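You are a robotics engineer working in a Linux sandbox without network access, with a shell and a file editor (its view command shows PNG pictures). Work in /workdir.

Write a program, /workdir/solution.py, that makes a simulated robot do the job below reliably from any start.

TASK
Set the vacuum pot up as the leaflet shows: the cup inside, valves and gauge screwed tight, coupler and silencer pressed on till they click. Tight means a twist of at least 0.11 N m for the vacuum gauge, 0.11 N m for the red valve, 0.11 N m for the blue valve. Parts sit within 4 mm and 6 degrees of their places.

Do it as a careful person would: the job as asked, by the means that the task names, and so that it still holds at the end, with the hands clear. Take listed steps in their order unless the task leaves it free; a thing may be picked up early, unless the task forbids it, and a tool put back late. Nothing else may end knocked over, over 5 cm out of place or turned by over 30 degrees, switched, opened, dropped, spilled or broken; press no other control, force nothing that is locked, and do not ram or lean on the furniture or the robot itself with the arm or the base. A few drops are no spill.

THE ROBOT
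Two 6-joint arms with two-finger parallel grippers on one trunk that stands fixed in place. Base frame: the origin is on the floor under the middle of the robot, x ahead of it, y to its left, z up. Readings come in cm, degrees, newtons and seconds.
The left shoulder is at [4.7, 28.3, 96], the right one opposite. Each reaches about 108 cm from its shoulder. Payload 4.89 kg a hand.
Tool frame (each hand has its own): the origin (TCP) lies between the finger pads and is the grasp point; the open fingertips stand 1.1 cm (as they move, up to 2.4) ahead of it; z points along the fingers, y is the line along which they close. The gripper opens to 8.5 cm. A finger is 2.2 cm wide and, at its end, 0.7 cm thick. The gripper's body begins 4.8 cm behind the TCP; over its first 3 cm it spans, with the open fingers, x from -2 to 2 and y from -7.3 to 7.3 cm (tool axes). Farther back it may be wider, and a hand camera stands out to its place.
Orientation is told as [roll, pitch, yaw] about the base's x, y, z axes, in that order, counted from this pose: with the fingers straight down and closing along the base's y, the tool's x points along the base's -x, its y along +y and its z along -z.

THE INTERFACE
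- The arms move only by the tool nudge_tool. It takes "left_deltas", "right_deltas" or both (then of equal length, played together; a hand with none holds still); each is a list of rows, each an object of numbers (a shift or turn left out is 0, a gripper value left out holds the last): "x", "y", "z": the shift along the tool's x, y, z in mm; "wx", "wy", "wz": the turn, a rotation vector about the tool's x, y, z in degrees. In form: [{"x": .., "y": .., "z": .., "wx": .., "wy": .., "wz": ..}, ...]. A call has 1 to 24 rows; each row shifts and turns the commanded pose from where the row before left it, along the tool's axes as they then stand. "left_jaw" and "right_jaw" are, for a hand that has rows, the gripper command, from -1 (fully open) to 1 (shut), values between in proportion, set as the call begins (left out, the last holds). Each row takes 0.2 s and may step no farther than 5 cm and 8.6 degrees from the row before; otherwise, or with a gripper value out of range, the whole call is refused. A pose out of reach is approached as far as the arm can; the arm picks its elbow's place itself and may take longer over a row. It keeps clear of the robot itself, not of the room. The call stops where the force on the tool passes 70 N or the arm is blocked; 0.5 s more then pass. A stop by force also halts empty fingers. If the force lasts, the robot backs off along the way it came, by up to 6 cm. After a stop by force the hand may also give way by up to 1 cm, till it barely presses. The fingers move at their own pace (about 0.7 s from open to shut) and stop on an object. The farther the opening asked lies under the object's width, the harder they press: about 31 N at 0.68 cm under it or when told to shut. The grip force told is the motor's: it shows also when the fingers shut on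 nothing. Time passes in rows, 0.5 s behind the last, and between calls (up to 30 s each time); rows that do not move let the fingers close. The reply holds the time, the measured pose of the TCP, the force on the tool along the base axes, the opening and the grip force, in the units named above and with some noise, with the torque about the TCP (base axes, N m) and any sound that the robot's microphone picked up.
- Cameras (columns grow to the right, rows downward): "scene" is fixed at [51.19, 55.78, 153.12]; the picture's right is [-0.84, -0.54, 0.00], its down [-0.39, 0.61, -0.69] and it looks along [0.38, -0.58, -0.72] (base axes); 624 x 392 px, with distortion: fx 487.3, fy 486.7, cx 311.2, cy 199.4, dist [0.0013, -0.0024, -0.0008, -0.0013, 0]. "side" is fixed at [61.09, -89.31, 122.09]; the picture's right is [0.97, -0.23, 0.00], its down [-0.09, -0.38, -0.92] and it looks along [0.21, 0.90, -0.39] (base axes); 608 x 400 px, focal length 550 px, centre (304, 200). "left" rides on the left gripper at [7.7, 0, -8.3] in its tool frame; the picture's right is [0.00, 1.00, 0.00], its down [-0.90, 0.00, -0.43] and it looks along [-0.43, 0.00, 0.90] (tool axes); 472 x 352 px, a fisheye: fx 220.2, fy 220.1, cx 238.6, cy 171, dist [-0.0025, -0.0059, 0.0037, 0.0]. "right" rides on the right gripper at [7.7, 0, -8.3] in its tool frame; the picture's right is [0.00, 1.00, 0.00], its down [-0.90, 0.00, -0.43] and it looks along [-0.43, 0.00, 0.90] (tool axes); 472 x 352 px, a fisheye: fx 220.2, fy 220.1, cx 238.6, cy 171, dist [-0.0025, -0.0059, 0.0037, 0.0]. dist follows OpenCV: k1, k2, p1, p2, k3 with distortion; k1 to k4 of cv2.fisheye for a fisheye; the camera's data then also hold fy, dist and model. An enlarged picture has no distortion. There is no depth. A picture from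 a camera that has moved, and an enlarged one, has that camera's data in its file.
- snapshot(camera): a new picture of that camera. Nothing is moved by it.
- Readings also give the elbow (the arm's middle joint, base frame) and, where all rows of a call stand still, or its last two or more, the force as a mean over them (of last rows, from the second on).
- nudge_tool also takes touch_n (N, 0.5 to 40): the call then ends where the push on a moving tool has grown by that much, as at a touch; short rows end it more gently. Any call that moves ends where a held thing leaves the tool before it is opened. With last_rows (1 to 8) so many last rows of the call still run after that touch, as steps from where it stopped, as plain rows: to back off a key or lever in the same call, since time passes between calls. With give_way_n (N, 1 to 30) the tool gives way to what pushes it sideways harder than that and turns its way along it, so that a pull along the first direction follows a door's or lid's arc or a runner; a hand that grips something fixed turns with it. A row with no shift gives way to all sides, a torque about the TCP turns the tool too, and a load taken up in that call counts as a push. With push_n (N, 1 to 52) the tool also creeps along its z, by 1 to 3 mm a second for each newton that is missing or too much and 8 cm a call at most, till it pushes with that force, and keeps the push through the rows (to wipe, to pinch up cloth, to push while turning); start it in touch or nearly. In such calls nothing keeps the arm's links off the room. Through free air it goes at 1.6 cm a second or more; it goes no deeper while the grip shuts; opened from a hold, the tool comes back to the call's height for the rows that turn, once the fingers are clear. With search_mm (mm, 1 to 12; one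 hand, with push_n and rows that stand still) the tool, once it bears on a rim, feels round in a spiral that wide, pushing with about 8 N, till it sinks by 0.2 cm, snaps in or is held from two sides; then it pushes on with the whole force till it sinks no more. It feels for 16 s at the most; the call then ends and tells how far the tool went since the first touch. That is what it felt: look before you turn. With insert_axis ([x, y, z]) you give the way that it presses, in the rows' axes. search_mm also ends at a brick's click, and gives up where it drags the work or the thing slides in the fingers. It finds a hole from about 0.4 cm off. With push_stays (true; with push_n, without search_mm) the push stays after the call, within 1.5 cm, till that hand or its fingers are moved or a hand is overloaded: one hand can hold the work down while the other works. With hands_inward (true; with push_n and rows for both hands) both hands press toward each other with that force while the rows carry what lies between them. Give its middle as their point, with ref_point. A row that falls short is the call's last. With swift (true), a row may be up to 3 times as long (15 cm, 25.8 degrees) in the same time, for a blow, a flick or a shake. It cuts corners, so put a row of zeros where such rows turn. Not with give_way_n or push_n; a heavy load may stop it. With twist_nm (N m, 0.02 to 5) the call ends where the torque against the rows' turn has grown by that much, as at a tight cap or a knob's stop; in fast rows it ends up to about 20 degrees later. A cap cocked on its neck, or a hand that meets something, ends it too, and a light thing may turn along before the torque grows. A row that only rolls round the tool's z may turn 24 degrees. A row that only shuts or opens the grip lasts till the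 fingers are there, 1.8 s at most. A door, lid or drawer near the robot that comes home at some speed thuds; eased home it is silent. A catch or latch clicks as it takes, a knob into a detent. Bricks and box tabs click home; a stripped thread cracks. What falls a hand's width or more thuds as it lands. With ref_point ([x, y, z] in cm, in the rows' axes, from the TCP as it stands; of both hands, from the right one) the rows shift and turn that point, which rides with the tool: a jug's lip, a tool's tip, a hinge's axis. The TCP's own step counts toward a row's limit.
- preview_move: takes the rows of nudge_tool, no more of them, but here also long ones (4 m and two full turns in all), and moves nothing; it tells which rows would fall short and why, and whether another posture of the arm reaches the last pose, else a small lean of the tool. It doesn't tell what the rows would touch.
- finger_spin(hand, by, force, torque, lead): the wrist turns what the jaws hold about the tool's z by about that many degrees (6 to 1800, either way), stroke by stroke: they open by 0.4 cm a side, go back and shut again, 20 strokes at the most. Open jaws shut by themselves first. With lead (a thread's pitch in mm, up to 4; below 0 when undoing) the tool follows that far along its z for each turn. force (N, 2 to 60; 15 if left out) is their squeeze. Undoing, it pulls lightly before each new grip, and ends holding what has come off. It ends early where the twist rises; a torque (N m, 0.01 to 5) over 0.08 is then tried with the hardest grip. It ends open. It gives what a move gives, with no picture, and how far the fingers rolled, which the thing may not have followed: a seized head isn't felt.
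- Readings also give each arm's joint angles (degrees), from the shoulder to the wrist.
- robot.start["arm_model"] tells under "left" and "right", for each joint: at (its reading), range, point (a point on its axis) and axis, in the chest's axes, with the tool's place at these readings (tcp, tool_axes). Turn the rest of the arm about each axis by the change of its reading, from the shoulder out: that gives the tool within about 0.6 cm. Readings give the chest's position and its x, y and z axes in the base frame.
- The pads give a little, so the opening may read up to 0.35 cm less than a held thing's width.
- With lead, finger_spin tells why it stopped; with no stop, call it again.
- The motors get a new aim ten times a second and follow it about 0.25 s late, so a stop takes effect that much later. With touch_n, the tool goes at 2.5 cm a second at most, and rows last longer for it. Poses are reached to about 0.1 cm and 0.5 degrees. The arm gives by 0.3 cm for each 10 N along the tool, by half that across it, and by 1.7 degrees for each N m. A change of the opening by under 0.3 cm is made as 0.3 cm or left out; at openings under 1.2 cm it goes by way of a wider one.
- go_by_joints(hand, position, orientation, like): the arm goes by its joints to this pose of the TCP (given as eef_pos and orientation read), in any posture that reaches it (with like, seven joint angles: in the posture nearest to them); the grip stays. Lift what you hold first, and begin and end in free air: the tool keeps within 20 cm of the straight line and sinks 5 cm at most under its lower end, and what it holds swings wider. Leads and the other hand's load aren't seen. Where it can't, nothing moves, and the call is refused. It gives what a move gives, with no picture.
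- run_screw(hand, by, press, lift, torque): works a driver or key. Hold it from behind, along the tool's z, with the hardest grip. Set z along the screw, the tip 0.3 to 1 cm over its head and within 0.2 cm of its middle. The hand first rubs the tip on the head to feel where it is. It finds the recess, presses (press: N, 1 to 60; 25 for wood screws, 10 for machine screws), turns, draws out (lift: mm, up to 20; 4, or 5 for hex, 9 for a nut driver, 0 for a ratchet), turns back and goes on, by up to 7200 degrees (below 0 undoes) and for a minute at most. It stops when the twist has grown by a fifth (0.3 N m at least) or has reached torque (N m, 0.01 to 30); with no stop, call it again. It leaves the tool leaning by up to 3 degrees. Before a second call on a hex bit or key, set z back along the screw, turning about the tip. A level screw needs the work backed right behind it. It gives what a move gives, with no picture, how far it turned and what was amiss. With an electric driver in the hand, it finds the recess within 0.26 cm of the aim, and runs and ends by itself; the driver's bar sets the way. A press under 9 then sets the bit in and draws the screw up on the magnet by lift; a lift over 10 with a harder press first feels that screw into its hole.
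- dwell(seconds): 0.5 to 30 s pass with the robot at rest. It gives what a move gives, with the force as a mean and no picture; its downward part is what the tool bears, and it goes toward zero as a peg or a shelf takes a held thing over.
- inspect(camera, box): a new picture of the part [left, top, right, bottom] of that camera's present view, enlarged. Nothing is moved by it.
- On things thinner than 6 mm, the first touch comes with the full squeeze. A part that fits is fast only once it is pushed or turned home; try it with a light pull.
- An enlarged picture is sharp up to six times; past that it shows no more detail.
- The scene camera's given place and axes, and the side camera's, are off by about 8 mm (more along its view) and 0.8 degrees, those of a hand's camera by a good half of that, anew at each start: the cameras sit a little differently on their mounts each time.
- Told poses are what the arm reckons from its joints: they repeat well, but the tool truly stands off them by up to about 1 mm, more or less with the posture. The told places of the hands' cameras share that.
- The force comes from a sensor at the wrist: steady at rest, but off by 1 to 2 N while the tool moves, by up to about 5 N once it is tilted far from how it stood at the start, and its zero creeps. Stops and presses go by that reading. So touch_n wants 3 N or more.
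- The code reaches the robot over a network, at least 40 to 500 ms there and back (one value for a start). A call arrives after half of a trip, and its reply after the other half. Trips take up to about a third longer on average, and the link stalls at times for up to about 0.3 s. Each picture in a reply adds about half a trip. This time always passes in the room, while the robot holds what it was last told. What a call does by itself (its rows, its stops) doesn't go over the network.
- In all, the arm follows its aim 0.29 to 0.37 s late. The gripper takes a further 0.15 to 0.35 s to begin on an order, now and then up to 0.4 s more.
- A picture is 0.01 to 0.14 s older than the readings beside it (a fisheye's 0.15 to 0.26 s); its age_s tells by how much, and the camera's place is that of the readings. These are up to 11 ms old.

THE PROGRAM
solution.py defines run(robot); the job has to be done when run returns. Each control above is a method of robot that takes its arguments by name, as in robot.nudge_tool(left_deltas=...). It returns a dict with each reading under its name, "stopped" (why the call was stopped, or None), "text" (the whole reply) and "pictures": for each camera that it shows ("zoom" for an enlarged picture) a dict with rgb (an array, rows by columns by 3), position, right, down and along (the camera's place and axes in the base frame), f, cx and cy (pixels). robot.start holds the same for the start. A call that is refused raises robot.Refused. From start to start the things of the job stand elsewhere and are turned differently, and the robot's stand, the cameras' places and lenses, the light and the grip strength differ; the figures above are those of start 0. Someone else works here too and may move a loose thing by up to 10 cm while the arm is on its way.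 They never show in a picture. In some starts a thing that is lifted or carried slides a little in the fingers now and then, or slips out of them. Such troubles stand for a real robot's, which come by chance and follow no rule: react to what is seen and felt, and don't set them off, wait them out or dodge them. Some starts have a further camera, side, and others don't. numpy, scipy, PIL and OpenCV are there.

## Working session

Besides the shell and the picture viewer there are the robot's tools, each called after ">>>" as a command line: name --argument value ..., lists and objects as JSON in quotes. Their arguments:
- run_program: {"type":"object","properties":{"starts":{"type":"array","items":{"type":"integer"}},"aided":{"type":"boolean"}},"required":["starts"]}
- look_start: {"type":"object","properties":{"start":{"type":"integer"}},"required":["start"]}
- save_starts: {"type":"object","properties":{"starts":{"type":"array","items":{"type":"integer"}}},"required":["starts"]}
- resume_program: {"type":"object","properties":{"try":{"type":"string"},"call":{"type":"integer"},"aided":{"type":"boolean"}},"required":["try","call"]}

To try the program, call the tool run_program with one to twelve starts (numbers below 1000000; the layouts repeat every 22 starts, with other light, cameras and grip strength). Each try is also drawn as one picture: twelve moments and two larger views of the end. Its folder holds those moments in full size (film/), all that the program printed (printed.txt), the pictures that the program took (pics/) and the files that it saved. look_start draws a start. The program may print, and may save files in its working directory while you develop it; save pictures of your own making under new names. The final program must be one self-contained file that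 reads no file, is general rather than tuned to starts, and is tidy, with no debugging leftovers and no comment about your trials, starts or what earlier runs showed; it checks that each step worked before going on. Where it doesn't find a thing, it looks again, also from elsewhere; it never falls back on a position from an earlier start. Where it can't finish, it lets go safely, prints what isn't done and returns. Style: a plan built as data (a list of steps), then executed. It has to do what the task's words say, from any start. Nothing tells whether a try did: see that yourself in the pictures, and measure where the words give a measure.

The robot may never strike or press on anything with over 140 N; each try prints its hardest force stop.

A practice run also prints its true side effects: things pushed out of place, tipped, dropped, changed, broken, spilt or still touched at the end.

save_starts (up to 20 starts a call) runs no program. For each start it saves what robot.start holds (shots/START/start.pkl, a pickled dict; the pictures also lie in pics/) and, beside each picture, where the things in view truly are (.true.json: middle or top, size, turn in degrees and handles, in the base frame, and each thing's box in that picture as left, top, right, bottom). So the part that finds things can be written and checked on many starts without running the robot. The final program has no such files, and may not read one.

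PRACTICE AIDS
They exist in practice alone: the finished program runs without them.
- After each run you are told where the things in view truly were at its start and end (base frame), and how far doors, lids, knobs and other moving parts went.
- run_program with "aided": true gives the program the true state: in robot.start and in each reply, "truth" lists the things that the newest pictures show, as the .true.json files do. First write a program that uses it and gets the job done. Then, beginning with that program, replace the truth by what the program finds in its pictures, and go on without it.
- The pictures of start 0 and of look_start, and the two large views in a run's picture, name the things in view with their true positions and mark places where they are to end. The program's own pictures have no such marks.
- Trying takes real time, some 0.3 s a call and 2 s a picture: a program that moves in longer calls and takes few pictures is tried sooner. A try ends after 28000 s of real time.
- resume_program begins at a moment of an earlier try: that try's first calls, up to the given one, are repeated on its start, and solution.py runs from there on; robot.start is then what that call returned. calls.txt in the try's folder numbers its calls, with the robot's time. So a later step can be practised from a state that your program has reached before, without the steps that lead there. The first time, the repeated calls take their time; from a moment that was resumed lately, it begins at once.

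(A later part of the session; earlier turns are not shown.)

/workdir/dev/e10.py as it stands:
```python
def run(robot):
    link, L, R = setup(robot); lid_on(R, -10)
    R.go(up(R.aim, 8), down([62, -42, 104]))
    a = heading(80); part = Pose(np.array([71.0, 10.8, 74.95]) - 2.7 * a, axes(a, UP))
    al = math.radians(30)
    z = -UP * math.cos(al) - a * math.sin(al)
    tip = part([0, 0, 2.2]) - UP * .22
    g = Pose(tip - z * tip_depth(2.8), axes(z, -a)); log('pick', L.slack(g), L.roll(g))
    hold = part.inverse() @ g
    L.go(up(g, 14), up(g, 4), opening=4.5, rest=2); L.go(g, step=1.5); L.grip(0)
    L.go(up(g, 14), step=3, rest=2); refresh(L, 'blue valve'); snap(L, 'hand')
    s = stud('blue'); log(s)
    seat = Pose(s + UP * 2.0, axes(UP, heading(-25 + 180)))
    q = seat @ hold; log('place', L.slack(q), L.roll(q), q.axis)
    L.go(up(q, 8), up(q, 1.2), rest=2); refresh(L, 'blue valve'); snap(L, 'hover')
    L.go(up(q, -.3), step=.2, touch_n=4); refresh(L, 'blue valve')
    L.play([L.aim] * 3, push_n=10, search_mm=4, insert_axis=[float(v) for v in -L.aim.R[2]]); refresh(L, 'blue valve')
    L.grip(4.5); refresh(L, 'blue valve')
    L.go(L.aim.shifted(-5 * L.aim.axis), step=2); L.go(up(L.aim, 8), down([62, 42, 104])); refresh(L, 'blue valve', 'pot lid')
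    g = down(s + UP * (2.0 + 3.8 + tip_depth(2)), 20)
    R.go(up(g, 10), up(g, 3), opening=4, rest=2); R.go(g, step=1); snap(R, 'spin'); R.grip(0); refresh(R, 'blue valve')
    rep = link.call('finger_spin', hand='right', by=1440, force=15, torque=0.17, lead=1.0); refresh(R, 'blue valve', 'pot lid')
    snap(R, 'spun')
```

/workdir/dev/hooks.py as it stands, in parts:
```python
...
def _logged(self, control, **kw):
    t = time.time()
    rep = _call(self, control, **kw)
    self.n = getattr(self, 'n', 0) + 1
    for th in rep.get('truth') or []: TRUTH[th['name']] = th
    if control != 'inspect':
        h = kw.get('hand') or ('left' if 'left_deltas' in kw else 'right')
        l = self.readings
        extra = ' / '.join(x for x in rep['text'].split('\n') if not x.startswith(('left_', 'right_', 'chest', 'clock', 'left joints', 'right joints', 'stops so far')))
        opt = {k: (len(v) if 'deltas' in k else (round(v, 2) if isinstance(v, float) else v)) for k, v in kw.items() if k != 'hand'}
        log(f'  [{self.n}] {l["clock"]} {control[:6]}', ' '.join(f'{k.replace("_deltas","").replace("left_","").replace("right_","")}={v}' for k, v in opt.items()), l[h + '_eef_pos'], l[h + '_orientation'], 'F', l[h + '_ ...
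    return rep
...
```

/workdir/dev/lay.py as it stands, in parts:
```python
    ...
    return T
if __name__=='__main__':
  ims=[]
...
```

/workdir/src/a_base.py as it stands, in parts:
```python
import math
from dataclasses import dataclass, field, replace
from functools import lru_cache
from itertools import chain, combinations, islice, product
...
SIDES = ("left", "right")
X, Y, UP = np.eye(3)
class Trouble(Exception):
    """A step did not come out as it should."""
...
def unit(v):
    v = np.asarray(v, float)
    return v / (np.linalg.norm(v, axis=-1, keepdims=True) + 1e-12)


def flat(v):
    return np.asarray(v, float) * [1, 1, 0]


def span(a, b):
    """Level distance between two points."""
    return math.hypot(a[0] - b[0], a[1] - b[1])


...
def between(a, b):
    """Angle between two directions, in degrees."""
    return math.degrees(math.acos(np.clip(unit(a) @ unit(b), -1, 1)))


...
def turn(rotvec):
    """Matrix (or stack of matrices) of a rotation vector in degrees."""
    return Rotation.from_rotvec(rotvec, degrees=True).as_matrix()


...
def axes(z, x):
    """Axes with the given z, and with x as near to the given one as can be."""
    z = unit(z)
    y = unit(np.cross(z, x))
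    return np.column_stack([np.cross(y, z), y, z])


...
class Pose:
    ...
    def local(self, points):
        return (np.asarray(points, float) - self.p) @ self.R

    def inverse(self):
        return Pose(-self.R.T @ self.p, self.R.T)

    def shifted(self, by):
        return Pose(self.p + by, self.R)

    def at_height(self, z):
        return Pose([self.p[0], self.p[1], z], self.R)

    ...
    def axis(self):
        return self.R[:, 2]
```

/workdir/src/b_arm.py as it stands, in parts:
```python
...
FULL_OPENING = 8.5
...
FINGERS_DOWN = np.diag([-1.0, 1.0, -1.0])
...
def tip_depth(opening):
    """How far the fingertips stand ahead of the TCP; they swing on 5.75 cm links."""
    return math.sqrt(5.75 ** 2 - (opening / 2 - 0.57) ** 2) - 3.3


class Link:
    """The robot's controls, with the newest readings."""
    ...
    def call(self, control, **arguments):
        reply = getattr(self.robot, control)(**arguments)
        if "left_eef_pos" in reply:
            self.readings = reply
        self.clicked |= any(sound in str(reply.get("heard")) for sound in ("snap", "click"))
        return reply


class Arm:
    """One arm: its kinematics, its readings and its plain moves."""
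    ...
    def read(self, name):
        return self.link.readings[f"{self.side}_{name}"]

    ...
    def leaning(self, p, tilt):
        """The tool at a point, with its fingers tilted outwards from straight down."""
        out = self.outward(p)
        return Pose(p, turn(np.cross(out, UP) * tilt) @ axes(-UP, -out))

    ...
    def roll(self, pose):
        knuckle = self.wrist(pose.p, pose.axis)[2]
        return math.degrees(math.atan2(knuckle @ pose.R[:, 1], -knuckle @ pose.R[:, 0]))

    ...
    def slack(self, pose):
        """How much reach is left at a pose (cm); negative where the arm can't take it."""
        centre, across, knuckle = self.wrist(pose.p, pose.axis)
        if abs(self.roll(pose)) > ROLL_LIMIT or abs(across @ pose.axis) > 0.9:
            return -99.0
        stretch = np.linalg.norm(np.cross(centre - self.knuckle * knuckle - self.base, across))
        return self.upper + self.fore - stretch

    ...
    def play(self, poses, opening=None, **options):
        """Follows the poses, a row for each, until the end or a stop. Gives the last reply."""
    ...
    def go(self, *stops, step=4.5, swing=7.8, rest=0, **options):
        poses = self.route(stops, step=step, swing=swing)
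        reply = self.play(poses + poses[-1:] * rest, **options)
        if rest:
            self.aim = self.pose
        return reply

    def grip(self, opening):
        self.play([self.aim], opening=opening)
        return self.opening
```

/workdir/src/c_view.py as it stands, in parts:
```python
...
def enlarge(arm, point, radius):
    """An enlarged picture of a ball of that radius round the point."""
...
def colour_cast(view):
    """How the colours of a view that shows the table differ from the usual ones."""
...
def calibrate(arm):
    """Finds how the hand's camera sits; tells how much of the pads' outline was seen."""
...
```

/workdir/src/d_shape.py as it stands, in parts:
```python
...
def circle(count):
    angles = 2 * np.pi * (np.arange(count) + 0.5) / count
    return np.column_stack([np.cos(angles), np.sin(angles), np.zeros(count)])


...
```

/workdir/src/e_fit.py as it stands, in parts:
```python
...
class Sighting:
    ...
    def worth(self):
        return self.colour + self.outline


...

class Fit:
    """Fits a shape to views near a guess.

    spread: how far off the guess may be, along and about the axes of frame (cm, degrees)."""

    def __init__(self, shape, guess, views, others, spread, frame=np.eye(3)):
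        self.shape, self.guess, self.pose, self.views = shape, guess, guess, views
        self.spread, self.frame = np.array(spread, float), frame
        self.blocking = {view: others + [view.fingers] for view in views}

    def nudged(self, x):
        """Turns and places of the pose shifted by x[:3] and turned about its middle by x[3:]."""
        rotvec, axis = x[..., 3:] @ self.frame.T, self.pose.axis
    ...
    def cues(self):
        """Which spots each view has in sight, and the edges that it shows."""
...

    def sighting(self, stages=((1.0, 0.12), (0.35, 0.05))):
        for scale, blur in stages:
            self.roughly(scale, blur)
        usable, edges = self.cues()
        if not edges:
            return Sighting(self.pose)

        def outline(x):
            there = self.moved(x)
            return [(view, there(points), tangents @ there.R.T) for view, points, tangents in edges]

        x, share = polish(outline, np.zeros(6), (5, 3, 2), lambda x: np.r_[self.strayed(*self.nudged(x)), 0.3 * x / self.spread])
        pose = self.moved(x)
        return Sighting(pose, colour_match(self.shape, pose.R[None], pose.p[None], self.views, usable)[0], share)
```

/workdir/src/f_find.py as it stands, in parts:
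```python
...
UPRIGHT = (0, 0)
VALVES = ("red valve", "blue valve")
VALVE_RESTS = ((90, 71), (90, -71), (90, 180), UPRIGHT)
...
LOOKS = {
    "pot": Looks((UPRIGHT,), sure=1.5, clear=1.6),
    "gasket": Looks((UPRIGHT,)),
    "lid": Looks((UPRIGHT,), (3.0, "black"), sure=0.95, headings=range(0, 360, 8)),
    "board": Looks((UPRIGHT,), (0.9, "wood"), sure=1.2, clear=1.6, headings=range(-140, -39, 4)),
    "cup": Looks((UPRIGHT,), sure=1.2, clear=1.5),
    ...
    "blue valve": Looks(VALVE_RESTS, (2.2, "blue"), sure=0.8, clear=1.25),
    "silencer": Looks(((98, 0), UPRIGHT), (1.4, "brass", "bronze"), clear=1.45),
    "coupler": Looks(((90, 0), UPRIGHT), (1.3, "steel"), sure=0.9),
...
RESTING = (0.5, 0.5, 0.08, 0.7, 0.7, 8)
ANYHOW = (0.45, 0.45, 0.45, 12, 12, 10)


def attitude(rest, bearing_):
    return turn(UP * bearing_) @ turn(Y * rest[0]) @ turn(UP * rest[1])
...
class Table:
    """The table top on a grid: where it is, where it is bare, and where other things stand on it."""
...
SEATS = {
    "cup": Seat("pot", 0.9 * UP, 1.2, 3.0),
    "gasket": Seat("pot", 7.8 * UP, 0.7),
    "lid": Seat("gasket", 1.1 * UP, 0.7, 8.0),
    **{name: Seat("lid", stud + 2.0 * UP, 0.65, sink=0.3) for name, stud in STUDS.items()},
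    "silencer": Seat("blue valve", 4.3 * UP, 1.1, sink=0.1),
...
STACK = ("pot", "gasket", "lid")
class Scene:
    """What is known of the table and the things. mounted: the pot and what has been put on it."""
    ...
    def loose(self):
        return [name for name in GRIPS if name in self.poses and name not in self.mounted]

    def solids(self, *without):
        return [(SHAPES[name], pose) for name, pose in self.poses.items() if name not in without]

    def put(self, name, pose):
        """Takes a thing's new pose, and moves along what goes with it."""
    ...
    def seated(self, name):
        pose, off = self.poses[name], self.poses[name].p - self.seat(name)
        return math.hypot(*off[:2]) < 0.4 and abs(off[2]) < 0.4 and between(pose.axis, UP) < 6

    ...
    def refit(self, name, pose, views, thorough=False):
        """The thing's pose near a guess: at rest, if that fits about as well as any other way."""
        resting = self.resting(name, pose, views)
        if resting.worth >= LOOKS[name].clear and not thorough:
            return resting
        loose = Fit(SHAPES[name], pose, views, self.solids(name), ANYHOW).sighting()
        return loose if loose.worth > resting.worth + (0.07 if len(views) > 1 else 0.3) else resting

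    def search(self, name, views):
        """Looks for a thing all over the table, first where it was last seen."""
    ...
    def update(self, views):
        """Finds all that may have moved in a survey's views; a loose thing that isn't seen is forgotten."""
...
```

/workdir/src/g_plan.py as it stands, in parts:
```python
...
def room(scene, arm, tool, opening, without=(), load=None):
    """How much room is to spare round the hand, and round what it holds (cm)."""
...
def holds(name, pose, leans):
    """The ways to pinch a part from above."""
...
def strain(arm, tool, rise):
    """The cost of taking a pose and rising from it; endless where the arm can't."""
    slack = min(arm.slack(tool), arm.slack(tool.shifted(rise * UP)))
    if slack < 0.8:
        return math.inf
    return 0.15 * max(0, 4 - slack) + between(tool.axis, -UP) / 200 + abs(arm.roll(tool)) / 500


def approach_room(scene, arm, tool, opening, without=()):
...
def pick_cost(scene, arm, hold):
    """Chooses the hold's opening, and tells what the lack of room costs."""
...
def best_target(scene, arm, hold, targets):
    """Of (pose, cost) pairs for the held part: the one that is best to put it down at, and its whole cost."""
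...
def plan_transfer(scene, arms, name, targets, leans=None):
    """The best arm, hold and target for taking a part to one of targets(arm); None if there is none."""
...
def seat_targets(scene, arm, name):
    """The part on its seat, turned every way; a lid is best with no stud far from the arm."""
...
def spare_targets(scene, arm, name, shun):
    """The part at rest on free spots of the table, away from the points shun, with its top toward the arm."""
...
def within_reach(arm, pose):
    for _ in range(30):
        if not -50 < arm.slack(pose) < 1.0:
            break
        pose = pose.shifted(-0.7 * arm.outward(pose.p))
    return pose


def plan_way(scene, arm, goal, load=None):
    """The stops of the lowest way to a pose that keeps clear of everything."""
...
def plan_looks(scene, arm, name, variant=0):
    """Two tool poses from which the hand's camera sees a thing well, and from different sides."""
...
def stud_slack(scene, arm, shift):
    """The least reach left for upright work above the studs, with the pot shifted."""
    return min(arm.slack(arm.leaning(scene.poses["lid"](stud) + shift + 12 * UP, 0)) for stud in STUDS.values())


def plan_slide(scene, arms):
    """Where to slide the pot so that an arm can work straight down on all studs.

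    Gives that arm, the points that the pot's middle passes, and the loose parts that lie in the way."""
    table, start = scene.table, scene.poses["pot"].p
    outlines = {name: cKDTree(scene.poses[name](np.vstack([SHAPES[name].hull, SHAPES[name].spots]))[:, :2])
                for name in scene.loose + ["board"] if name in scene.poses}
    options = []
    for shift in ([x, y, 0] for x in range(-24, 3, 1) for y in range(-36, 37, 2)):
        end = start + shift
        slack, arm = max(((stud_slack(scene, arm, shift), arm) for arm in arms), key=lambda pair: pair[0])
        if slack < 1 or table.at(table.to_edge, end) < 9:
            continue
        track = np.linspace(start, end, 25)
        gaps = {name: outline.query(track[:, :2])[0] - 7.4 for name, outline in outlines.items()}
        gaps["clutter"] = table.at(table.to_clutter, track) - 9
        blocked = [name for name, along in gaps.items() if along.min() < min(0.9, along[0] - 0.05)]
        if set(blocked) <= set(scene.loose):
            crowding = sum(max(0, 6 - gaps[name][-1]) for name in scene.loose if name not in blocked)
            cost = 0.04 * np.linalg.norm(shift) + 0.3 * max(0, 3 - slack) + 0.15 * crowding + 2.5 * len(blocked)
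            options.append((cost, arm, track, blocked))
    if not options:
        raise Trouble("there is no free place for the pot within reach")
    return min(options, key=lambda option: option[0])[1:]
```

```bash
cd /workdir && python - <<'EOF'
s=open('src/b_arm.py').read()
s=s.replace('''        self.clicked |= any(sound in str(reply.get("heard")) for sound in ("snap", "click"))
''','''        self.clicked |= bool(re.search(r"heard:.*(snap|click)", reply["text"]))
''')
open('src/b_arm.py','w').write(s)
s=open('src/a_base.py').read()
s=s.replace('import math\n','import math\nimport re\n')
open('src/a_base.py','w').write(s)
EOF
cat > src/h_work.py <<'EOF'


# ---------------------------------------------------------------- the robot at work

USUAL_TABLE_HEIGHT = 75.0
SURVEY_HEIGHT = 104.0
SURVEY_ROWS = {"left": (7, 22, 37), "right": (-7, -21, -35)}
SURVEY_SHIFTS = ((77, 0), (82, 7), (69, -7))
TIGHT_NM = 0.17
PRESS_FORCES = (14, 24, 34, 44)


class Blocked(Trouble):
    """No hold was found for a part."""


class Worker:
    """Looks, moves and hands parts about, and keeps the scene up to date."""

    def __init__(self, robot):
        self.link = Link(robot)
        self.arms = [Arm(self.link, side) for side in SIDES]
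        self.scene = Scene(Table(USUAL_TABLE_HEIGHT, [], []))
        self.views, self.surveys, self.looks = {}, 0, 0
        self.held = self.source = None

    # ---- moving

    def load(self, arm):
        return self.held.hold if self.held and self.held.arm is arm else None

    def check_load(self, arm):
        hold = self.load(arm)
        if hold and arm.opening < hold.width - 0.9:
            self.held = None
            raise Trouble(f"the {hold.name} slipped out of the fingers")

    def move(self, arm, *stops, **options):
        """A move that is to end where it was sent."""
        reply = arm.go(*stops, rest=2, **options)
        self.check_load(arm)
        if np.linalg.norm(arm.pose.p - stops[-1].p) > 0.6:
            raise Trouble(f"the {arm.side} arm fell short: {reply['stopped'] or 'out of reach'}")

    def travel(self, arm, goal, opening=None):
        for other in self.arms:
            if other is not arm and span(other.pose.p, other.parking.p) > 3:
                self.move(other, *plan_way(self.scene, other, other.parking, self.load(other)))
        if opening is not None and opening < arm.opening - 0.2:
            arm.grip(opening)
        hold = self.load(arm)
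        self.move(arm, *plan_way(self.scene, arm, goal, hold), step=GRIPS[hold.name].pace if hold else 4.5)
        if opening is not None and opening > arm.opening + 0.2:
            arm.grip(opening)

    def feel(self, arm, goal, force, pace=0.2):
        """Moves slowly to a pose; tells whether something was touched on the way."""
        reply = arm.go(goal, step=pace, touch_n=force)
        self.check_load(arm)
        return bool(reply["stopped"])

    def back_off(self, arm):
        self.move(arm, arm.aim.shifted(-BACK_OFF * arm.aim.axis), step=1.5)

    def park(self):
        for arm in self.arms:
            self.move(arm, *plan_way(self.scene, arm, arm.parking, self.load(arm)))

    # ---- looking

    def get_ready(self, arm):
        """Learns how the hand's camera sits and how it renders colours."""
        best = (0.0, arm.mount)
        for x, y in ((66, 0.5), (74, 0.2), (58, 0.7)):
            self.travel(arm, Pose([x, y * arm.base[1], SURVEY_HEIGHT], FINGERS_DOWN), FULL_OPENING)
            arm.cast = arm.cast + colour_cast(enlarge(arm, [82, y * arm.base[1], self.scene.table.height], 16))
            best = max(best, (calibrate(arm), arm.mount), key=lambda pair: pair[0])
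            if best[0] > 0.7:
                break
        arm.mount = best[1]

    def overview(self):
        """Pictures of the whole table from above; each time from somewhat different places."""
        x, sideways = SURVEY_SHIFTS[self.surveys % len(SURVEY_SHIFTS)]
        self.surveys += 1
        views = []
        for arm in sorted(self.arms, key=lambda arm: -span(arm.pose.p, arm.parking.p)):
            for y in SURVEY_ROWS[arm.side]:
                spot = within_reach(arm, Pose([x, y + sideways, SURVEY_HEIGHT], FINGERS_DOWN))
                self.travel(arm, spot, FULL_OPENING)
                views += [enlarge(arm, [ahead, spot.p[1], self.scene.table.height], 16) for ahead in (69, 90)]
        return views

    def survey(self):
        self.scene.update(self.overview())

    def touch_table(self, views):
        """The height of the table top, felt with the fingertips at a bare spot."""
        table = Table(USUAL_TABLE_HEIGHT, views, [])
        reach = np.min([np.linalg.norm(flat(table.points - arm.base), axis=2) for arm in self.arms], 0)
        merit = np.minimum(table.bare, 8) - 0.02 * reach - 9 * (reach > 82)
        spot = table.points.reshape(-1, 3)[merit.argmax()]
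        arm = min(self.arms, key=lambda arm: span(arm.base, spot))
        self.travel(arm, Pose(spot + 16 * UP, FINGERS_DOWN), 0.0)
        if not self.feel(arm, arm.aim.shifted(-26 * UP), 3, pace=0.4):
            raise Trouble("the table was not found")
        self.move(arm, arm.aim.shifted(0.6 * UP))
        self.feel(arm, arm.aim.shifted(-1.2 * UP), 3, pace=0.08)
        height = arm.pose.p[2] - tip_depth(arm.opening)
        self.move(arm, arm.aim.shifted(16 * UP))
        return height

    def glance(self, arm, name, pose=None):
        shape = SHAPES[name]
        return enlarge(arm, (pose or self.scene.poses[name])(shape.middle), min(shape.radius + 1.6, 11))

    def examine(self, arm, name, *along):
        """Takes close pictures of a thing, and of others along with it; tells whether the thing was seen."""
        scene, names = self.scene, (*along, name)
        shots = []
        for tool in plan_looks(scene, arm, name, self.looks % 4):
            self.travel(arm, tool, FULL_OPENING)
            shots.append([self.glance(arm, each) for each in names])
        for each, views in zip(names, map(list, zip(*shots))):
            seen = scene.refit(each, scene.poses[each], views, thorough=each == name)
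            believed = seen.worth >= LOOKS[each].sure and self.all_agree(each, seen, views)
            if believed:
                scene.put(each, seen.pose)
                self.views[each] = views
        self.looks += not believed
        return believed

    def all_agree(self, name, seen, views):
        """Whether no single view speaks against a sighting."""
        fits = [Fit(SHAPES[name], seen.pose, [view], self.scene.solids(name), STEADY) for view in views]
        return not any(fit.denied(0.55 * seen.worth) for fit in fits)

    def find(self, *names):
        for _ in range(3):
            if all(name in self.scene.poses for name in names):
                return
            self.survey()
        missing = [name for name in names if name not in self.scene.poses]
        if missing:
            raise Trouble(f"the {missing[0]} is not to be seen")

    def locate(self, arm, name):
        """Finds a thing's exact pose, and that of small parts which lie close to it."""
        scene = self.scene
        near = [other for other in scene.loose if name in scene.loose and other != name and SHAPES[other].radius < 5
                and span(scene.poses[other].p, scene.poses[name].p) < 8 and SHAPES[name].radius < 5]
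        if not self.examine(arm, name, *near):
            raise Trouble(f"the {name} is not where it was")

    def confirm(self, arm, name):
        """A last look at a thing from where the hand now is, which also betters its pose."""
        scene, hold = self.scene, self.load(arm)
        others = scene.solids(name, hold and hold.name)
        if hold:
            others.append((SHAPES[hold.name], arm.pose @ hold.tool.inverse()))
        shape, pose, view = SHAPES[name], scene.poses[name], self.glance(arm, name)
        if Fit(shape, pose, [view], others, STEADY).denied(0.75 * LOOKS[name].sure):
            raise Trouble(f"the {name} has moved")
        scene.put(name, Fit(shape, pose, self.views[name] + [view], others, STEADY, lenient=[view]).sighting(FINE).pose)

    def look_in_hand(self, arm):
        """Corrects the hold by where the part is seen between the fingers; tells by how much (cm)."""
        hold = self.load(arm)
        shape, guess = SHAPES[hold.name], arm.pose @ hold.tool.inverse()
        fit = Fit(shape, guess, [self.glance(arm, hold.name, guess)], self.scene.solids(hold.name),
                  IN_HAND, axes(guess.axis, arm.pose.R[:, 1]))
        seen = fit.sighting()
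        if seen.worth < 0.7 * LOOKS[hold.name].sure:
            return 0.0
        hold.tool = seen.pose.inverse() @ arm.pose
        return max(np.linalg.norm(seen.pose.p - guess.p), between(seen.pose.axis, guess.axis) / 12)

    # ---- handling

    def pick(self, transfer):
        scene, arm, hold = self.scene, transfer.arm, transfer.hold
        before = scene.poses[hold.name]
        tool = before @ hold.tool
        self.travel(arm, tool.shifted(-BACK_OFF * tool.axis), hold.opening)
        self.confirm(arm, hold.name)
        now = scene.poses[hold.name]
        tip = turn(unit(np.cross(before.axis, now.axis)) * between(before.axis, now.axis))
        tool = Pose(now.p, tip @ before.R) @ hold.tool
        self.move(arm, tool.shifted(-2.5 * tool.axis))
        if self.feel(arm, tool, 5, pace=0.35):
            self.move(arm, arm.aim.shifted(-0.1 * tool.axis))
        if np.linalg.norm(arm.pose.p - tool.p) > 0.45:
            raise Trouble(f"the fingers met something on their way to the {hold.name}")
        arm.play([arm.aim], opening=GRIPS[hold.name].squeeze)
        arm.play([arm.aim] * 2)
        if not hold.width - 0.55 < arm.opening < hold.width + 0.35 or arm.read("gripper_force") < 1:
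            arm.grip(hold.opening)
            raise Trouble(f"the fingers did not get hold of the {hold.name}")
        sunk = (arm.pose.p - tool.p) @ tool.axis
        hold.tool = Pose(hold.tool.p + sunk * hold.tool.axis, hold.tool.R)
        self.held, self.source = transfer, arm.pose @ hold.tool.inverse()
        self.move(arm, arm.aim.shifted(2.5 * UP), step=1.0)

    def release(self, arm):
        hold = self.load(arm)
        self.scene.poses[hold.name], self.held = arm.pose @ hold.tool.inverse(), None
        arm.grip(hold.opening)
        self.back_off(arm)

    def set_down(self, arm, pose):
        """Lowers the held part till it bears, and lets go."""
        hold = self.load(arm)
        self.travel(arm, (pose @ hold.tool).shifted(2 * UP))
        self.look_in_hand(arm)
        tool = pose @ hold.tool
        self.move(arm, tool.shifted(1.2 * UP))
        self.feel(arm, tool.shifted(-0.6 * UP), 4)
        self.release(arm)

    def set_aside(self, name, shun=np.zeros((0, 3))):
        """Moves a loose part to a free spot where it is easy to take."""
        def plan(arms):
            upright = self.scene.poses[name].axis[2] > 0.7
            leans = (0, 15, 30) if upright else (60, 75, 90, 105, 120, 150, 165, 180)
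            transfer = plan_transfer(self.scene, arms, name,
                                     lambda arm: list(spare_targets(self.scene, arm, name, shun)), leans)
            if not transfer:
                raise Blocked(f"the {name} can't be taken where it lies")
            return transfer

        arm = plan(self.arms).arm
        self.locate(arm, name)
        transfer = plan([arm])
        self.pick(transfer)
        self.set_down(arm, transfer.target)

    def make_room(self, name):
        """Sets a part aside that can't be taken straight to its seat, or else its nearest neighbour."""
        poses = self.scene.poses
        for other in sorted(self.scene.loose, key=lambda other: span(poses[other].p, poses[name].p)):
            if span(poses[other].p, poses[name].p) < 9 + SHAPES[other].radius:
                try:
                    return self.set_aside(other, poses[name](SHAPES[name].hull))
                except Blocked:
                    continue
        raise Trouble(f"the {name} can't be taken where it lies")

    def insert(self, arm, target):
        """Lowers the held part onto its seat; tells whether it went down all the way."""
        scene, hold = self.scene, self.load(arm)
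        seat = SEATS[hold.name]

        def tool():
            return Pose(scene.seat(hold.name), target.R) @ hold.tool

        def short():
            return arm.pose.p[2] - tool().p[2] > 0.5 * min(seat.lead, 0.8)

        self.travel(arm, tool().shifted((seat.lead + 1.8) * UP))
        self.confirm(arm, seat.on)
        for _ in range(3):
            slid = self.look_in_hand(arm)
            if slid > 0.4:
                target = best_target(scene, arm, hold, [(Pose(target.p, turn(UP * spin) @ target.R), abs(spin) / 100)
                                                        for spin in range(-180, 180, 15)])[1] or target
                self.travel(arm, tool().shifted((seat.lead + 1.8) * UP))
            else:
                break
        self.move(arm, tool().shifted((seat.lead + 0.6) * UP), step=1.0)
        touched = self.feel(arm, tool().shifted(-0.5 * UP), seat.touch)
        if touched and short():
            down = [float(n) for n in -arm.aim.R[2]]
            arm.play([arm.aim] * 3, push_n=8, search_mm=4, insert_axis=down)
            self.check_load(arm)
        if touched and not short():
            return True
        self.move(arm, arm.pose.at_height(tool().p[2] + seat.lead + 1.8), step=1.0)
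        return False

    def recover(self):
        """After a trouble: puts back what is held, frees the hands and looks at the table anew."""
        self.let_go()
        self.survey()

    def let_go(self):
        for arm in self.arms:
            arm.aim = arm.pose
            try:
                if self.load(arm):
                    self.set_down(arm, self.source)
                elif room(self.scene, arm, arm.pose, arm.opening) < 1.0:
                    self.back_off(arm)
            except Trouble as trouble:
                print(f"While letting go: {trouble}.")
                if self.load(arm):
                    self.feel(arm, arm.aim.at_height(self.scene.table.height), 4, pace=0.4)
                    self.release(arm)
EOF
cat > src/i_steps.py <<'EOF'


# ---------------------------------------------------------------- the steps of the job

def look_round(worker, _):
    """Sets up the cameras, feels the table's height and finds the things."""
    for arm in worker.arms:
        worker.get_ready(arm)
    views = worker.overview()
    worker.scene.table.height = worker.touch_table(views)
    worker.scene.update(views)


def check_seated(worker, arm, name):
    """Looks whether a part sits on its seat, and books it as mounted or loose."""
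    scene, base = worker.scene, SEATS[name].on
    if name not in scene.mounted:
        scene.mounted.append(name)
    along = [base] if base == "lid" or base in VALVES else []
    for _ in range(2):
        before = dict(scene.poses)
        if worker.examine(arm, name, *along):
            if name in STACK:
                scene.poses.update({other: before[other] for other in scene.mounted if other != name})
            if scene.seated(name):
                return True
            scene.poses.update({other: before[other] for other in (*along, name)})
    scene.mounted.remove(name)
    return False


def seat(worker, name):
    """Takes a part to its seat."""
    scene, base = worker.scene, SEATS[name].on

    def plan(arms):
        return plan_transfer(scene, arms, name, lambda arm: list(seat_targets(scene, arm, name)))

    if name in scene.mounted:
        return
    worker.find(name, base, "board")
    nearest = min(worker.arms, key=lambda arm: span(arm.base, scene.seat(name)))
    if span(scene.poses[name].p, scene.seat(name)) < 0.8 and check_seated(worker, nearest, name):
        return
    transfer = plan(worker.arms)
    if not transfer:
        worker.make_room(name)
        raise Trouble(f"the {name} had to be moved first")
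    arm = transfer.arm
    worker.locate(arm, base)
    worker.locate(arm, name)
    transfer = plan([arm])
    if not transfer:
        worker.make_room(name)
        raise Trouble(f"the {name} had to be moved first")
    worker.pick(transfer)
    worker.link.clicked = False
    if not any(worker.insert(arm, transfer.target) for _ in range(3)):
        raise Trouble(f"the {name} does not go onto its seat")
    worker.release(arm)
    if not check_seated(worker, arm, name):
        raise Trouble(f"the {name} does not sit right")


def draw_near(worker, _):
    """Slides the closed pot by its knob to where an arm can work straight down on the studs."""
    scene = worker.scene
    if max(stud_slack(scene, arm, 0) for arm in worker.arms) > 0.5:
        return
    arm, track, blocked = plan_slide(scene, worker.arms)
    for name in blocked:
        worker.set_aside(name, np.vstack([point + 8 * circle(12) for point in track]))
    worker.locate(arm, "lid")
    arm, track, blocked = plan_slide(scene, [arm])
    lid, shift = scene.poses["lid"], track[-1] - track[0]
    options = []
    for hold in holds("lid", lid, (0, 12, 24, 35, 45)):
        tool = lid @ hold.tool
        options.append((sum(strain(arm, tool.shifted(part * shift), 2.5) for part in (0, 0.5, 1))
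                        + 0.6 * max(0, 1.8 - hold.chord), hold))
    options = [(cost + pick_cost(scene, arm, hold), hold) for cost, hold in sorted(options, key=lambda o: o[0])[:20]]
    cost, hold = min(options, key=lambda option: option[0])
    if blocked or cost == math.inf:
        raise Trouble("the pot can't be slid")
    tool = lid @ hold.tool
    worker.travel(arm, tool.shifted(-BACK_OFF * tool.axis), hold.opening)
    worker.confirm(arm, "lid")
    if worker.feel(arm, tool, 5, pace=0.35) or abs(arm.grip(0) - hold.width) > 0.4:
        arm.grip(hold.opening)
        raise Trouble("the fingers did not get hold of the lid's knob")
    arm.go(tool.shifted(shift + 0.4 * unit(shift)), step=0.5, touch_n=25)
    arm.go(arm.aim.shifted(-0.4 * unit(shift)), step=0.1, rest=2)
    scene.put("lid", lid.shifted(flat(arm.pose.p - tool.p)))
    arm.grip(hold.opening)
    worker.back_off(arm)
    worker.locate(arm, "lid")
    if stud_slack(scene, arm, 0) < 0.3:
        raise Trouble("the pot did not come near enough")


def upright_tool(worker, point, opening, name):
    """An arm and a pose with the fingers straight down at a point."""
    options = [(strain(arm, tool, 1.0) + 2 * max(0, 1 - room(worker.scene, arm, tool, opening, [name])), arm, tool)
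               for arm in worker.arms for spin in range(-90, 91, 15)
               for tool in [Pose(point, turn(UP * spin) @ arm.leaning(point, 0).R)]]
    cost, arm, tool = min(options, key=lambda option: option[0])
    if cost == math.inf:
        raise Trouble(f"the {name} is out of reach")
    return arm, tool


def tighten(worker, name):
    """Screws a fitting down on its stud until the twist is there."""
    scene = worker.scene
    if name in scene.home:
        return
    width, level = (5.0, 3.5) if name == "gauge" else (2.2, 3.8)
    arm, tool = upright_tool(worker, scene.seat(name) + UP * (level + tip_depth(width)), width + 1.2, name)
    worker.travel(arm, within_reach(arm, tool.shifted(3.2 * UP)), width + 1.2)
    worker.move(arm, tool.shifted(2.2 * UP))
    if worker.feel(arm, tool, 5, pace=0.35):
        raise Trouble(f"the fingers met something on their way round the {name}")
    if abs(arm.grip(width - 0.3) - width) > 0.4:
        arm.grip(width + 1.2)
        raise Trouble(f"the fingers did not get hold of the {name}")
    firm = 0
    for _ in range(8):
        reply = worker.link.call("finger_spin", hand=arm.side, by=1440, force=15, torque=TIGHT_NM, lead=1.0)
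        rolled = float(re.search(r"rolled: (-?[\d.]+)", reply["text"]).group(1))
        firm = firm + 1 if "twist" in (reply["stopped"] or "") and (not firm or rolled < 30) else 0
        if firm == 2:
            break
    arm.aim = arm.pose
    worker.move(arm, within_reach(arm, arm.aim.shifted(3.2 * UP)), step=1.5)
    scene.home.add(name)
    scene.poses[name] = Pose(scene.seat(name), scene.poses[name].R)
    if not check_seated(worker, arm, name) or firm < 2:
        scene.home.discard(name)
        raise Trouble(f"the {name} did not get tight")


def press(worker, name):
    """Presses a part down on its nipple with the shut fingers until it clicks."""
    scene = worker.scene
    if name in scene.home:
        return
    top = scene.poses[name](UP * SHAPES[name].height)
    arm, tool = upright_tool(worker, top + UP * tip_depth(0), 0, name)
    worker.travel(arm, within_reach(arm, tool.shifted(2 * UP)), 0.0)
    worker.move(arm, tool.shifted(0.8 * UP))
    if not worker.feel(arm, tool.shifted(-0.5 * UP), 3):
        raise Trouble(f"the {name} was not felt under the fingers")
    for force in PRESS_FORCES:
        done = worker.link.clicked
        arm.play([arm.aim] * 3, push_n=force)
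        if done:
            break
    worker.move(arm, within_reach(arm, arm.aim.shifted(2.5 * UP)), step=1.0)
    if not worker.link.clicked:
        raise Trouble(f"the {name} did not click")
    scene.home.add(name)
    if not check_seated(worker, arm, name):
        scene.home.discard(name)
        raise Trouble(f"the {name} does not sit right")


@dataclass(frozen=True)
class Step:
    """Steps of the same panel of the leaflet may be taken in any order."""
    panel: float
    part: str
    actions: tuple
    goal: str


PLAN = [
    Step(1, "pot", (look_round,), "the table looked over"),
    Step(2, "cup", (seat,), "the cup in the pot"),
    Step(3, "gasket", (seat,), "the gasket on the rim"),
    Step(4, "lid", (seat,), "the lid in the gasket"),
    Step(4.5, "pot", (draw_near,), "the pot within reach"),
    Step(5, "blue valve", (seat, tighten), "the blue valve tight on the blue stud"),
    Step(5, "red valve", (seat, tighten), "the red valve tight on the red stud"),
    Step(5, "gauge", (seat, tighten), "the gauge tight on the black stud"),
    Step(6, "silencer", (seat, press), "the silencer clicked onto the blue valve"),
    Step(6, "coupler", (seat, press), "the coupler clicked onto the red valve"),
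]
ATTEMPTS = 6


def next_step(worker, pending, failures):
    """Of the first open panel: the step that failed least, and of those the one with the farthest seat."""
    def rank(step):
        shared = sum(other.panel == step.panel for other in pending) > 1
        away = min(span(arm.base, worker.scene.seat(step.part)) for arm in worker.arms) if shared else 0
        return step.panel, failures[step], step.part == "gauge", -away

    first = min(step.panel for step in pending)
    return min((step for step in pending if step.panel == first), key=rank)


def run(robot):
    worker, pending, failures = Worker(robot), list(PLAN), Counter()
    troubled = False
    while pending and max(failures.values(), default=0) < ATTEMPTS:
        step = next_step(worker, pending, failures)
        try:
            if troubled:
                worker.recover()
            for action in step.actions:
                action(worker, step.part)
            pending.remove(step)
            troubled = False
            print(f"Done: {step.goal}.")
        except (Trouble, robot.Refused) as trouble:
            failures[step] += 1
            troubled = True
            print(f"Trouble with {step.goal}: {trouble}.")
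    try:
        worker.let_go()
        worker.park()
    except (Trouble, robot.Refused) as trouble:
        print(f"The arms could not be parked: {trouble}.")
    for step in pending:
        print(f"NOT DONE: {step.goal}.")
EOF
python - <<'EOF'
s=open('/workdir/src/a_base.py').read()
s=s.replace('import re\n','import re\nfrom collections import Counter\n')
open('/workdir/src/a_base.py','w').write(s)
s=open('/workdir/src/f_find.py').read()
s=s.replace('ANYHOW = (0.45, 0.45, 0.45, 12, 12, 10)\n','''ANYHOW = (0.45, 0.45, 0.45, 12, 12, 10)
STEADY = (0.2, 0.2, 0.12, 2, 2, 3)
IN_HAND = (0.1, 0.4, 0.5, 9, 1.5, 12)
''')
open('/workdir/src/f_find.py','w').write(s)
s=open('/workdir/src/e_fit.py').read()
s=s.replace('''    def sighting(self, stages=((1.0, 0.12), (0.35, 0.05))):''','''    def denied(self, worth):
        """Whether enough of the thing would be in sight, and yet is not seen with that worth."""
        edges = self.cues()[1]
        whole = len(self.shape.edges(self.pose.local(self.views[0].camera.p))[0])
        return sum(len(points) for _, points, _ in edges) > 0.2 * whole and self.sighting(FINE).worth < worth

    def sighting(self, stages=((1.0, 0.12), (0.35, 0.05))):''')
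s=s.replace('''class Fit:''','''FINE = ((0.7, 0.06),)


class Fit:''')
s=s.replace('''spread, frame=np.eye(3)):''','''spread, frame=np.eye(3), held=()):''').replace('''    spread: how far off the guess may be, along and about the axes of frame (cm, degrees)."""''','''    spread: how far off the guess may be, along and about the axes of frame (cm, degrees).
    held: solids that are in the way in the last view only."""''')
s=s.replace('''        self.blocking = {view: others + [view.fingers] for view in views}
''','''        self.blocking = {view: others + [view.fingers] for view in views}
        self.blocking[views[-1]] += held
''')
open('/workdir/src/e_fit.py','w').write(s)
s=open('/workdir/src/h_work.py').read()
s=s.replace('''        if hold:
            others.append((SHAPES[hold.name], arm.pose @ hold.tool.inverse()))
''','''        held = [(SHAPES[hold.name], arm.pose @ hold.tool.inverse())] if hold else []
''').replace("Fit(shape, pose, [view], others, STEADY).denied","Fit(shape, pose, [view], others, STEADY, held=held).denied").replace("lenient=[view]","held=held")
open('/workdir/src/h_work.py','w').write(s)
EOF
cat > dev/t5.py <<'EOF'
from off import *
import os
class FakeRobot:
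    def __init__(s,n): s.start=pickle.load(open(f'/workdir/shots/{n}/start.pkl','rb'))
def scene_of(n):
    f=f'/tmp/scene{n}.pkl'
    if not os.path.exists(f):
        vs=[v for v in views(n) if v.name.endswith('sur')]; sc=Scene(Table(74.,[],[])); sc.update(vs); pickle.dump(sc,open(f,'wb'))
    return pickle.load(open(f,'rb'))
if __name__=='__main__':
  for n in map(int,sys.argv[1:]):
    sc=scene_of(n); link=Link(FakeRobot(n)); arms=[Arm(link,s) for s in SIDES]
    print('---',n,'missing',[k for k in LOOKS if k not in sc.poses])
    for name in ('cup','gasket','lid','slide','blue valve','red valve','gauge','silencer','coupler'):
        t0=time.time()
        if name=='slide':
            arm,track,blocked=plan_slide(sc,arms); print('slide',arm.side,track[0].round(0),(track[-1]-track[0]).round(0),blocked,'%.1fs'%(time.time()-t0))
            sc.put('lid',sc.poses['lid'].shifted(track[-1]-track[0])); continue
        if name not in sc.poses: continue
        T=plan_transfer(sc,arms,name,lambda arm:list(seat_targets(sc,arm,name)))
        if T:
            a=sc.poses[name]@T.hold.tool; b=T.target@T.hold.tool
            print(name.ljust(10),T.arm.side[0],'cost %.2f chord %.1f w %.1f open %.1f tilt %d/%d roll %d/%d slack %.1f/%.1f room %.2f/%.2f'%(T.cost,T.hold.chord,T.hold.width,T.hold.opening,between(a.axis,-UP),between(b.axis,-UP),T.arm.roll(a),T.arm.roll(b),T.arm.slack(a),T.arm.slack(b),approach_room(sc,T.arm,a,T.hold.opening),approach_room(sc,T.arm,b,T.hold.opening,[name])),T.hold.tool.p.round(1),'%.1fs'%(time.time()-t0),flush=True)
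        else: print(name,'NO PLAN','%.1fs'%(time.time()-t0),flush=True)
        sc.poses[name]=T.target if T else Pose(sc.seat(name)); sc.mounted.append(name)
EOF
cd dev; export OMP_NUM_THREADS=1; (timeout 550 python t5.py 0 1 2 > /tmp/o1 2>&1 & timeout 550 python t5.py 3 4 5 > /tmp/o2 2>&1; wait; cat /tmp/o1 /tmp/o2)
```

```text
--- 0 missing []
cup NO PLAN 9.1s
gasket     l cost 2.17 chord 1.1 w 1.7 open 2.9 tilt 22/22 roll -1/-18 slack 18.0/2.4 room 0.50/0.69 [-0.7  7.8  2.8] 5.3s
lid        r cost 1.19 chord 1.6 w 2.4 open 3.6 tilt 11/12 roll -33/-2 slack 8.7/2.2 room 0.39/2.50 [-0.3 -0.1  4.1] 3.2s
slide right [94. -8. 74.] [ -8. -10.   0.] [] 2.2s
blue valve r cost 0.60 chord 2.1 w 2.9 open 4.1 tilt 15/75 roll -45/0 slack 3.9/29.7 room 0.59/1.29 [-0.4  1.9  2.5] 2.9s
red valve  r cost 1.15 chord 1.5 w 2.9 open 4.1 tilt 55/35 roll -101/0 slack 20.3/19.2 room 0.40/1.28 [-0.1  1.3  4.5] 3.0s
gauge      r cost 0.07 chord 1.8 w 5.0 open 6.2 tilt 4/0 roll 8/-4 slack 9.6/4.6 room 0.57/1.45 [0.  0.  4.9] 1.9s
silencer NO PLAN 0.4s
coupler    r cost 2.61 chord 0.7 w 2.0 open 2.7 tilt 21/74 roll 4/-19 slack 18.9/21.0 room 0.26/0.43 [-2.2 -0.6  2. ] 1.5s
--- 1 missing []
cup        l cost 1.46 chord 1.7 w 5.7 open 6.9 tilt 9/10 roll 5/-3 slack 23.0/2.4 room 0.60/0.29 [-0.3  0.1  6. ] 6.4s
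gasket     l cost 1.59 chord 1.4 w 1.7 open 2.9 tilt 0/0 roll -44/-61 slack 9.6/4.8 room 0.53/0.72 [-5.5  5.5  2.7] 4.0s
lid        r cost 1.29 chord 1.6 w 2.4 open 3.6 tilt 12/12 roll -42/3 slack 10.2/2.9 room 0.39/2.50 [ 0.2 -0.3  4.1] 3.2s
slide right [90. -0. 74.] [ -4. -24.   0.] [] 2.3s
blue valve NO PLAN 0.5s
red valve  r cost 0.59 chord 1.9 w 2.9 open 4.1 tilt 24/65 roll -38/34 slack 7.1/5.2 room 0.58/1.12 [-0.2  1.8  2.8] 1.6s
gauge      r cost 0.62 chord 1.8 w 5.0 open 6.2 tilt 3/64 roll -16/-122 slack 5.8/6.1 room 0.58/2.04 [-1.2 -0.   5.2] 8.7s
silencer   r cost 2.17 chord 1.2 w 1.8 open 3.0 tilt 12/84 roll -26/0 slack 16.4/24.6 room 0.56/0.55 [-2.  -0.   1.4] 2.1s
coupler    r cost 1.57 chord 1.9 w 2.0 open 3.2 tilt 14/74 roll -131/0 slack 29.4/31.9 room 0.58/0.71 [-1.9  0.   1.9] 3.3s
--- 2 missing []
cup        r cost 0.08 chord 1.7 w 5.7 open 6.9 tilt 0/0 roll 6/-5 slack 7.9/7.4 room 0.59/0.71 [0.  0.  6.1] 1.2s
gasket     l cost 1.95 chord 1.1 w 1.7 open 2.9 tilt 22/22 roll -17/-40 slack 21.0/5.8 room 0.50/0.69 [-2.7  7.4  2.8] 4.6s
lid        r cost 0.51 chord 1.6 w 2.4 open 3.6 tilt 0/0 roll -3/54 slack 8.9/6.4 room 0.56/2.50 [0.  0.  4.1] 2.3s
slide right [ 86. -15.  74.] [  1. -12.   0.] [] 2.2s
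blue valve NO PLAN 0.2s
red valve  l cost 0.64 chord 1.9 w 2.9 open 4.1 tilt 24/65 roll -93/2 slack 28.6/6.2 room 0.58/1.35 [-0.3  1.8  3.4] 2.3s
gauge      r cost 0.02 chord 1.8 w 5.0 open 6.2 tilt 0/0 roll -6/0 slack 23.8/4.9 room 0.57/2.05 [0.  0.  5.4] 1.6s
silencer   l cost 2.22 chord 1.2 w 1.8 open 3.0 tilt 12/84 roll 8/0 slack 14.8/4.0 room 0.47/0.42 [-2.  -0.   1.4] 1.7s
coupler    l cost 1.56 chord 1.9 w 2.0 open 3.2 tilt 14/74 roll 127/-1 slack 4.8/5.3 room 0.54/0.71 [-1.9  0.   1.9] 4.9s
--- 3 missing []
cup        r cost 0.20 chord 1.7 w 5.7 open 6.9 tilt 0/0 roll -1/-12 slack 14.4/4.9 room 0.59/0.71 [0.  0.  6.1] 6.1s
gasket     l cost 1.65 chord 1.4 w 1.7 open 2.9 tilt 0/0 roll -42/-64 slack 20.2/8.4 room 0.53/0.69 [-5.5  5.5  2.7] 4.5s
lid        r cost 0.61 chord 1.6 w 2.4 open 3.6 tilt 0/0 roll 14/-12 slack 11.2/4.0 room 0.53/2.50 [0.  0.  4.1] 2.1s
slide right [84. -4. 74.] [-3. -2.  0.] [] 2.3s
blue valve r cost 0.62 chord 1.9 w 2.9 open 4.1 tilt 25/65 roll -10/-74 slack 20.1/16.5 room 0.58/0.92 [-0.3  1.8  3.4] 1.6s
red valve  r cost 1.47 chord 1.0 w 2.8 open 4.0 tilt 27/65 roll -36/5 slack 12.4/23.7 room 0.36/0.69 [-0.1  2.1  3.6] 1.1s
gauge      l cost 0.26 chord 1.8 w 5.0 open 6.2 tilt 0/0 roll 11/-11 slack 30.0/3.3 room 0.57/1.84 [0.  0.  4.9] 1.4s
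silencer NO PLAN 0.2s
coupler    r cost 1.35 chord 1.9 w 2.0 open 3.2 tilt 4/84 roll -24/5 slack 30.4/13.9 room 0.58/0.59 [-2.   0.   1.6] 4.9s
--- 4 missing []
cup        r cost 1.03 chord 1.7 w 5.7 open 6.9 tilt 10/10 roll 19/0 slack 7.3/6.1 room 0.60/0.29 [-0.3 -0.1  6. ] 12.5s
gasket     l cost 1.70 chord 1.4 w 1.7 open 2.9 tilt 0/0 roll -65/-80 slack 13.8/4.6 room 0.53/0.71 [-6.8  3.9  2.7] 3.2s
lid        r cost 0.88 chord 1.6 w 2.4 open 3.6 tilt 12/12 roll 12/0 slack 16.8/6.1 room 0.39/2.50 [0.1 0.3 4.1] 1.6s
slide left [89. -5. 74.] [-5. 22.  0.] [] 1.3s
blue valve r cost 0.57 chord 2.1 w 2.9 open 4.1 tilt 14/75 roll 33/-28 slack 13.6/4.9 room 0.52/0.79 [-0.3  1.9  3.1] 1.7s
red valve  r cost 0.91 chord 1.7 w 2.9 open 4.1 tilt 54/35 roll 128/-3 slack 44.4/5.2 room 0.47/0.72 [-0.2  1.3  3.9] 2.5s
gauge      l cost 0.02 chord 1.8 w 5.0 open 6.2 tilt 0/0 roll -4/4 slack 14.3/12.1 room 0.56/1.81 [0.  0.  4.9] 1.7s
silencer NO PLAN 0.5s
coupler    r cost 1.68 chord 0.8 w 2.0 open 3.2 tilt 35/54 roll -37/1 slack 3.0/9.3 room 0.58/0.57 [-1.9  0.   2.7] 2.5s
--- 5 missing []
cup NO PLAN 6.3s
gasket     l cost 1.91 chord 1.1 w 1.7 open 2.9 tilt 22/22 roll 6/-11 slack 13.0/4.8 room 0.50/0.68 [-0.7  7.8  2.8] 3.9s
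lid        r cost 1.51 chord 1.2 w 2.4 open 3.6 tilt 35/35 roll -57/3 slack 11.6/3.7 room 0.38/2.50 [-1.1 -0.3  4.1] 3.7s
slide left [97.  3. 74.] [-9. 34.  0.] [] 2.3s
blue valve l cost 0.57 chord 2.1 w 2.9 open 4.1 tilt 14/75 roll 56/1 slack 5.2/31.3 room 0.58/1.58 [-0.2  1.9  3.1] 1.6s
red valve  l cost 1.87 chord 1.0 w 2.8 open 3.5 tilt 12/65 roll -51/-73 slack 13.5/9.1 room 0.25/1.04 [-0.1  2.1  3.6] 4.2s
gauge      l cost 0.05 chord 1.8 w 5.0 open 6.2 tilt 0/0 roll -14/9 slack 18.2/8.4 room 0.57/1.45 [0.  0.  4.9] 2.1s
silencer   l cost 2.80 chord 1.2 w 1.8 open 3.0 tilt 12/84 roll 148/-1 slack 1.6/27.9 room 0.56/0.55 [-2.  -0.   1.4] 1.7s
coupler    l cost 3.48 chord 1.0 w 2.0 open 2.7 tilt 25/64 roll 38/129 slack 10.5/12.1 room 0.19/0.14 [-2.1 -0.   1.6] 3.3s
```

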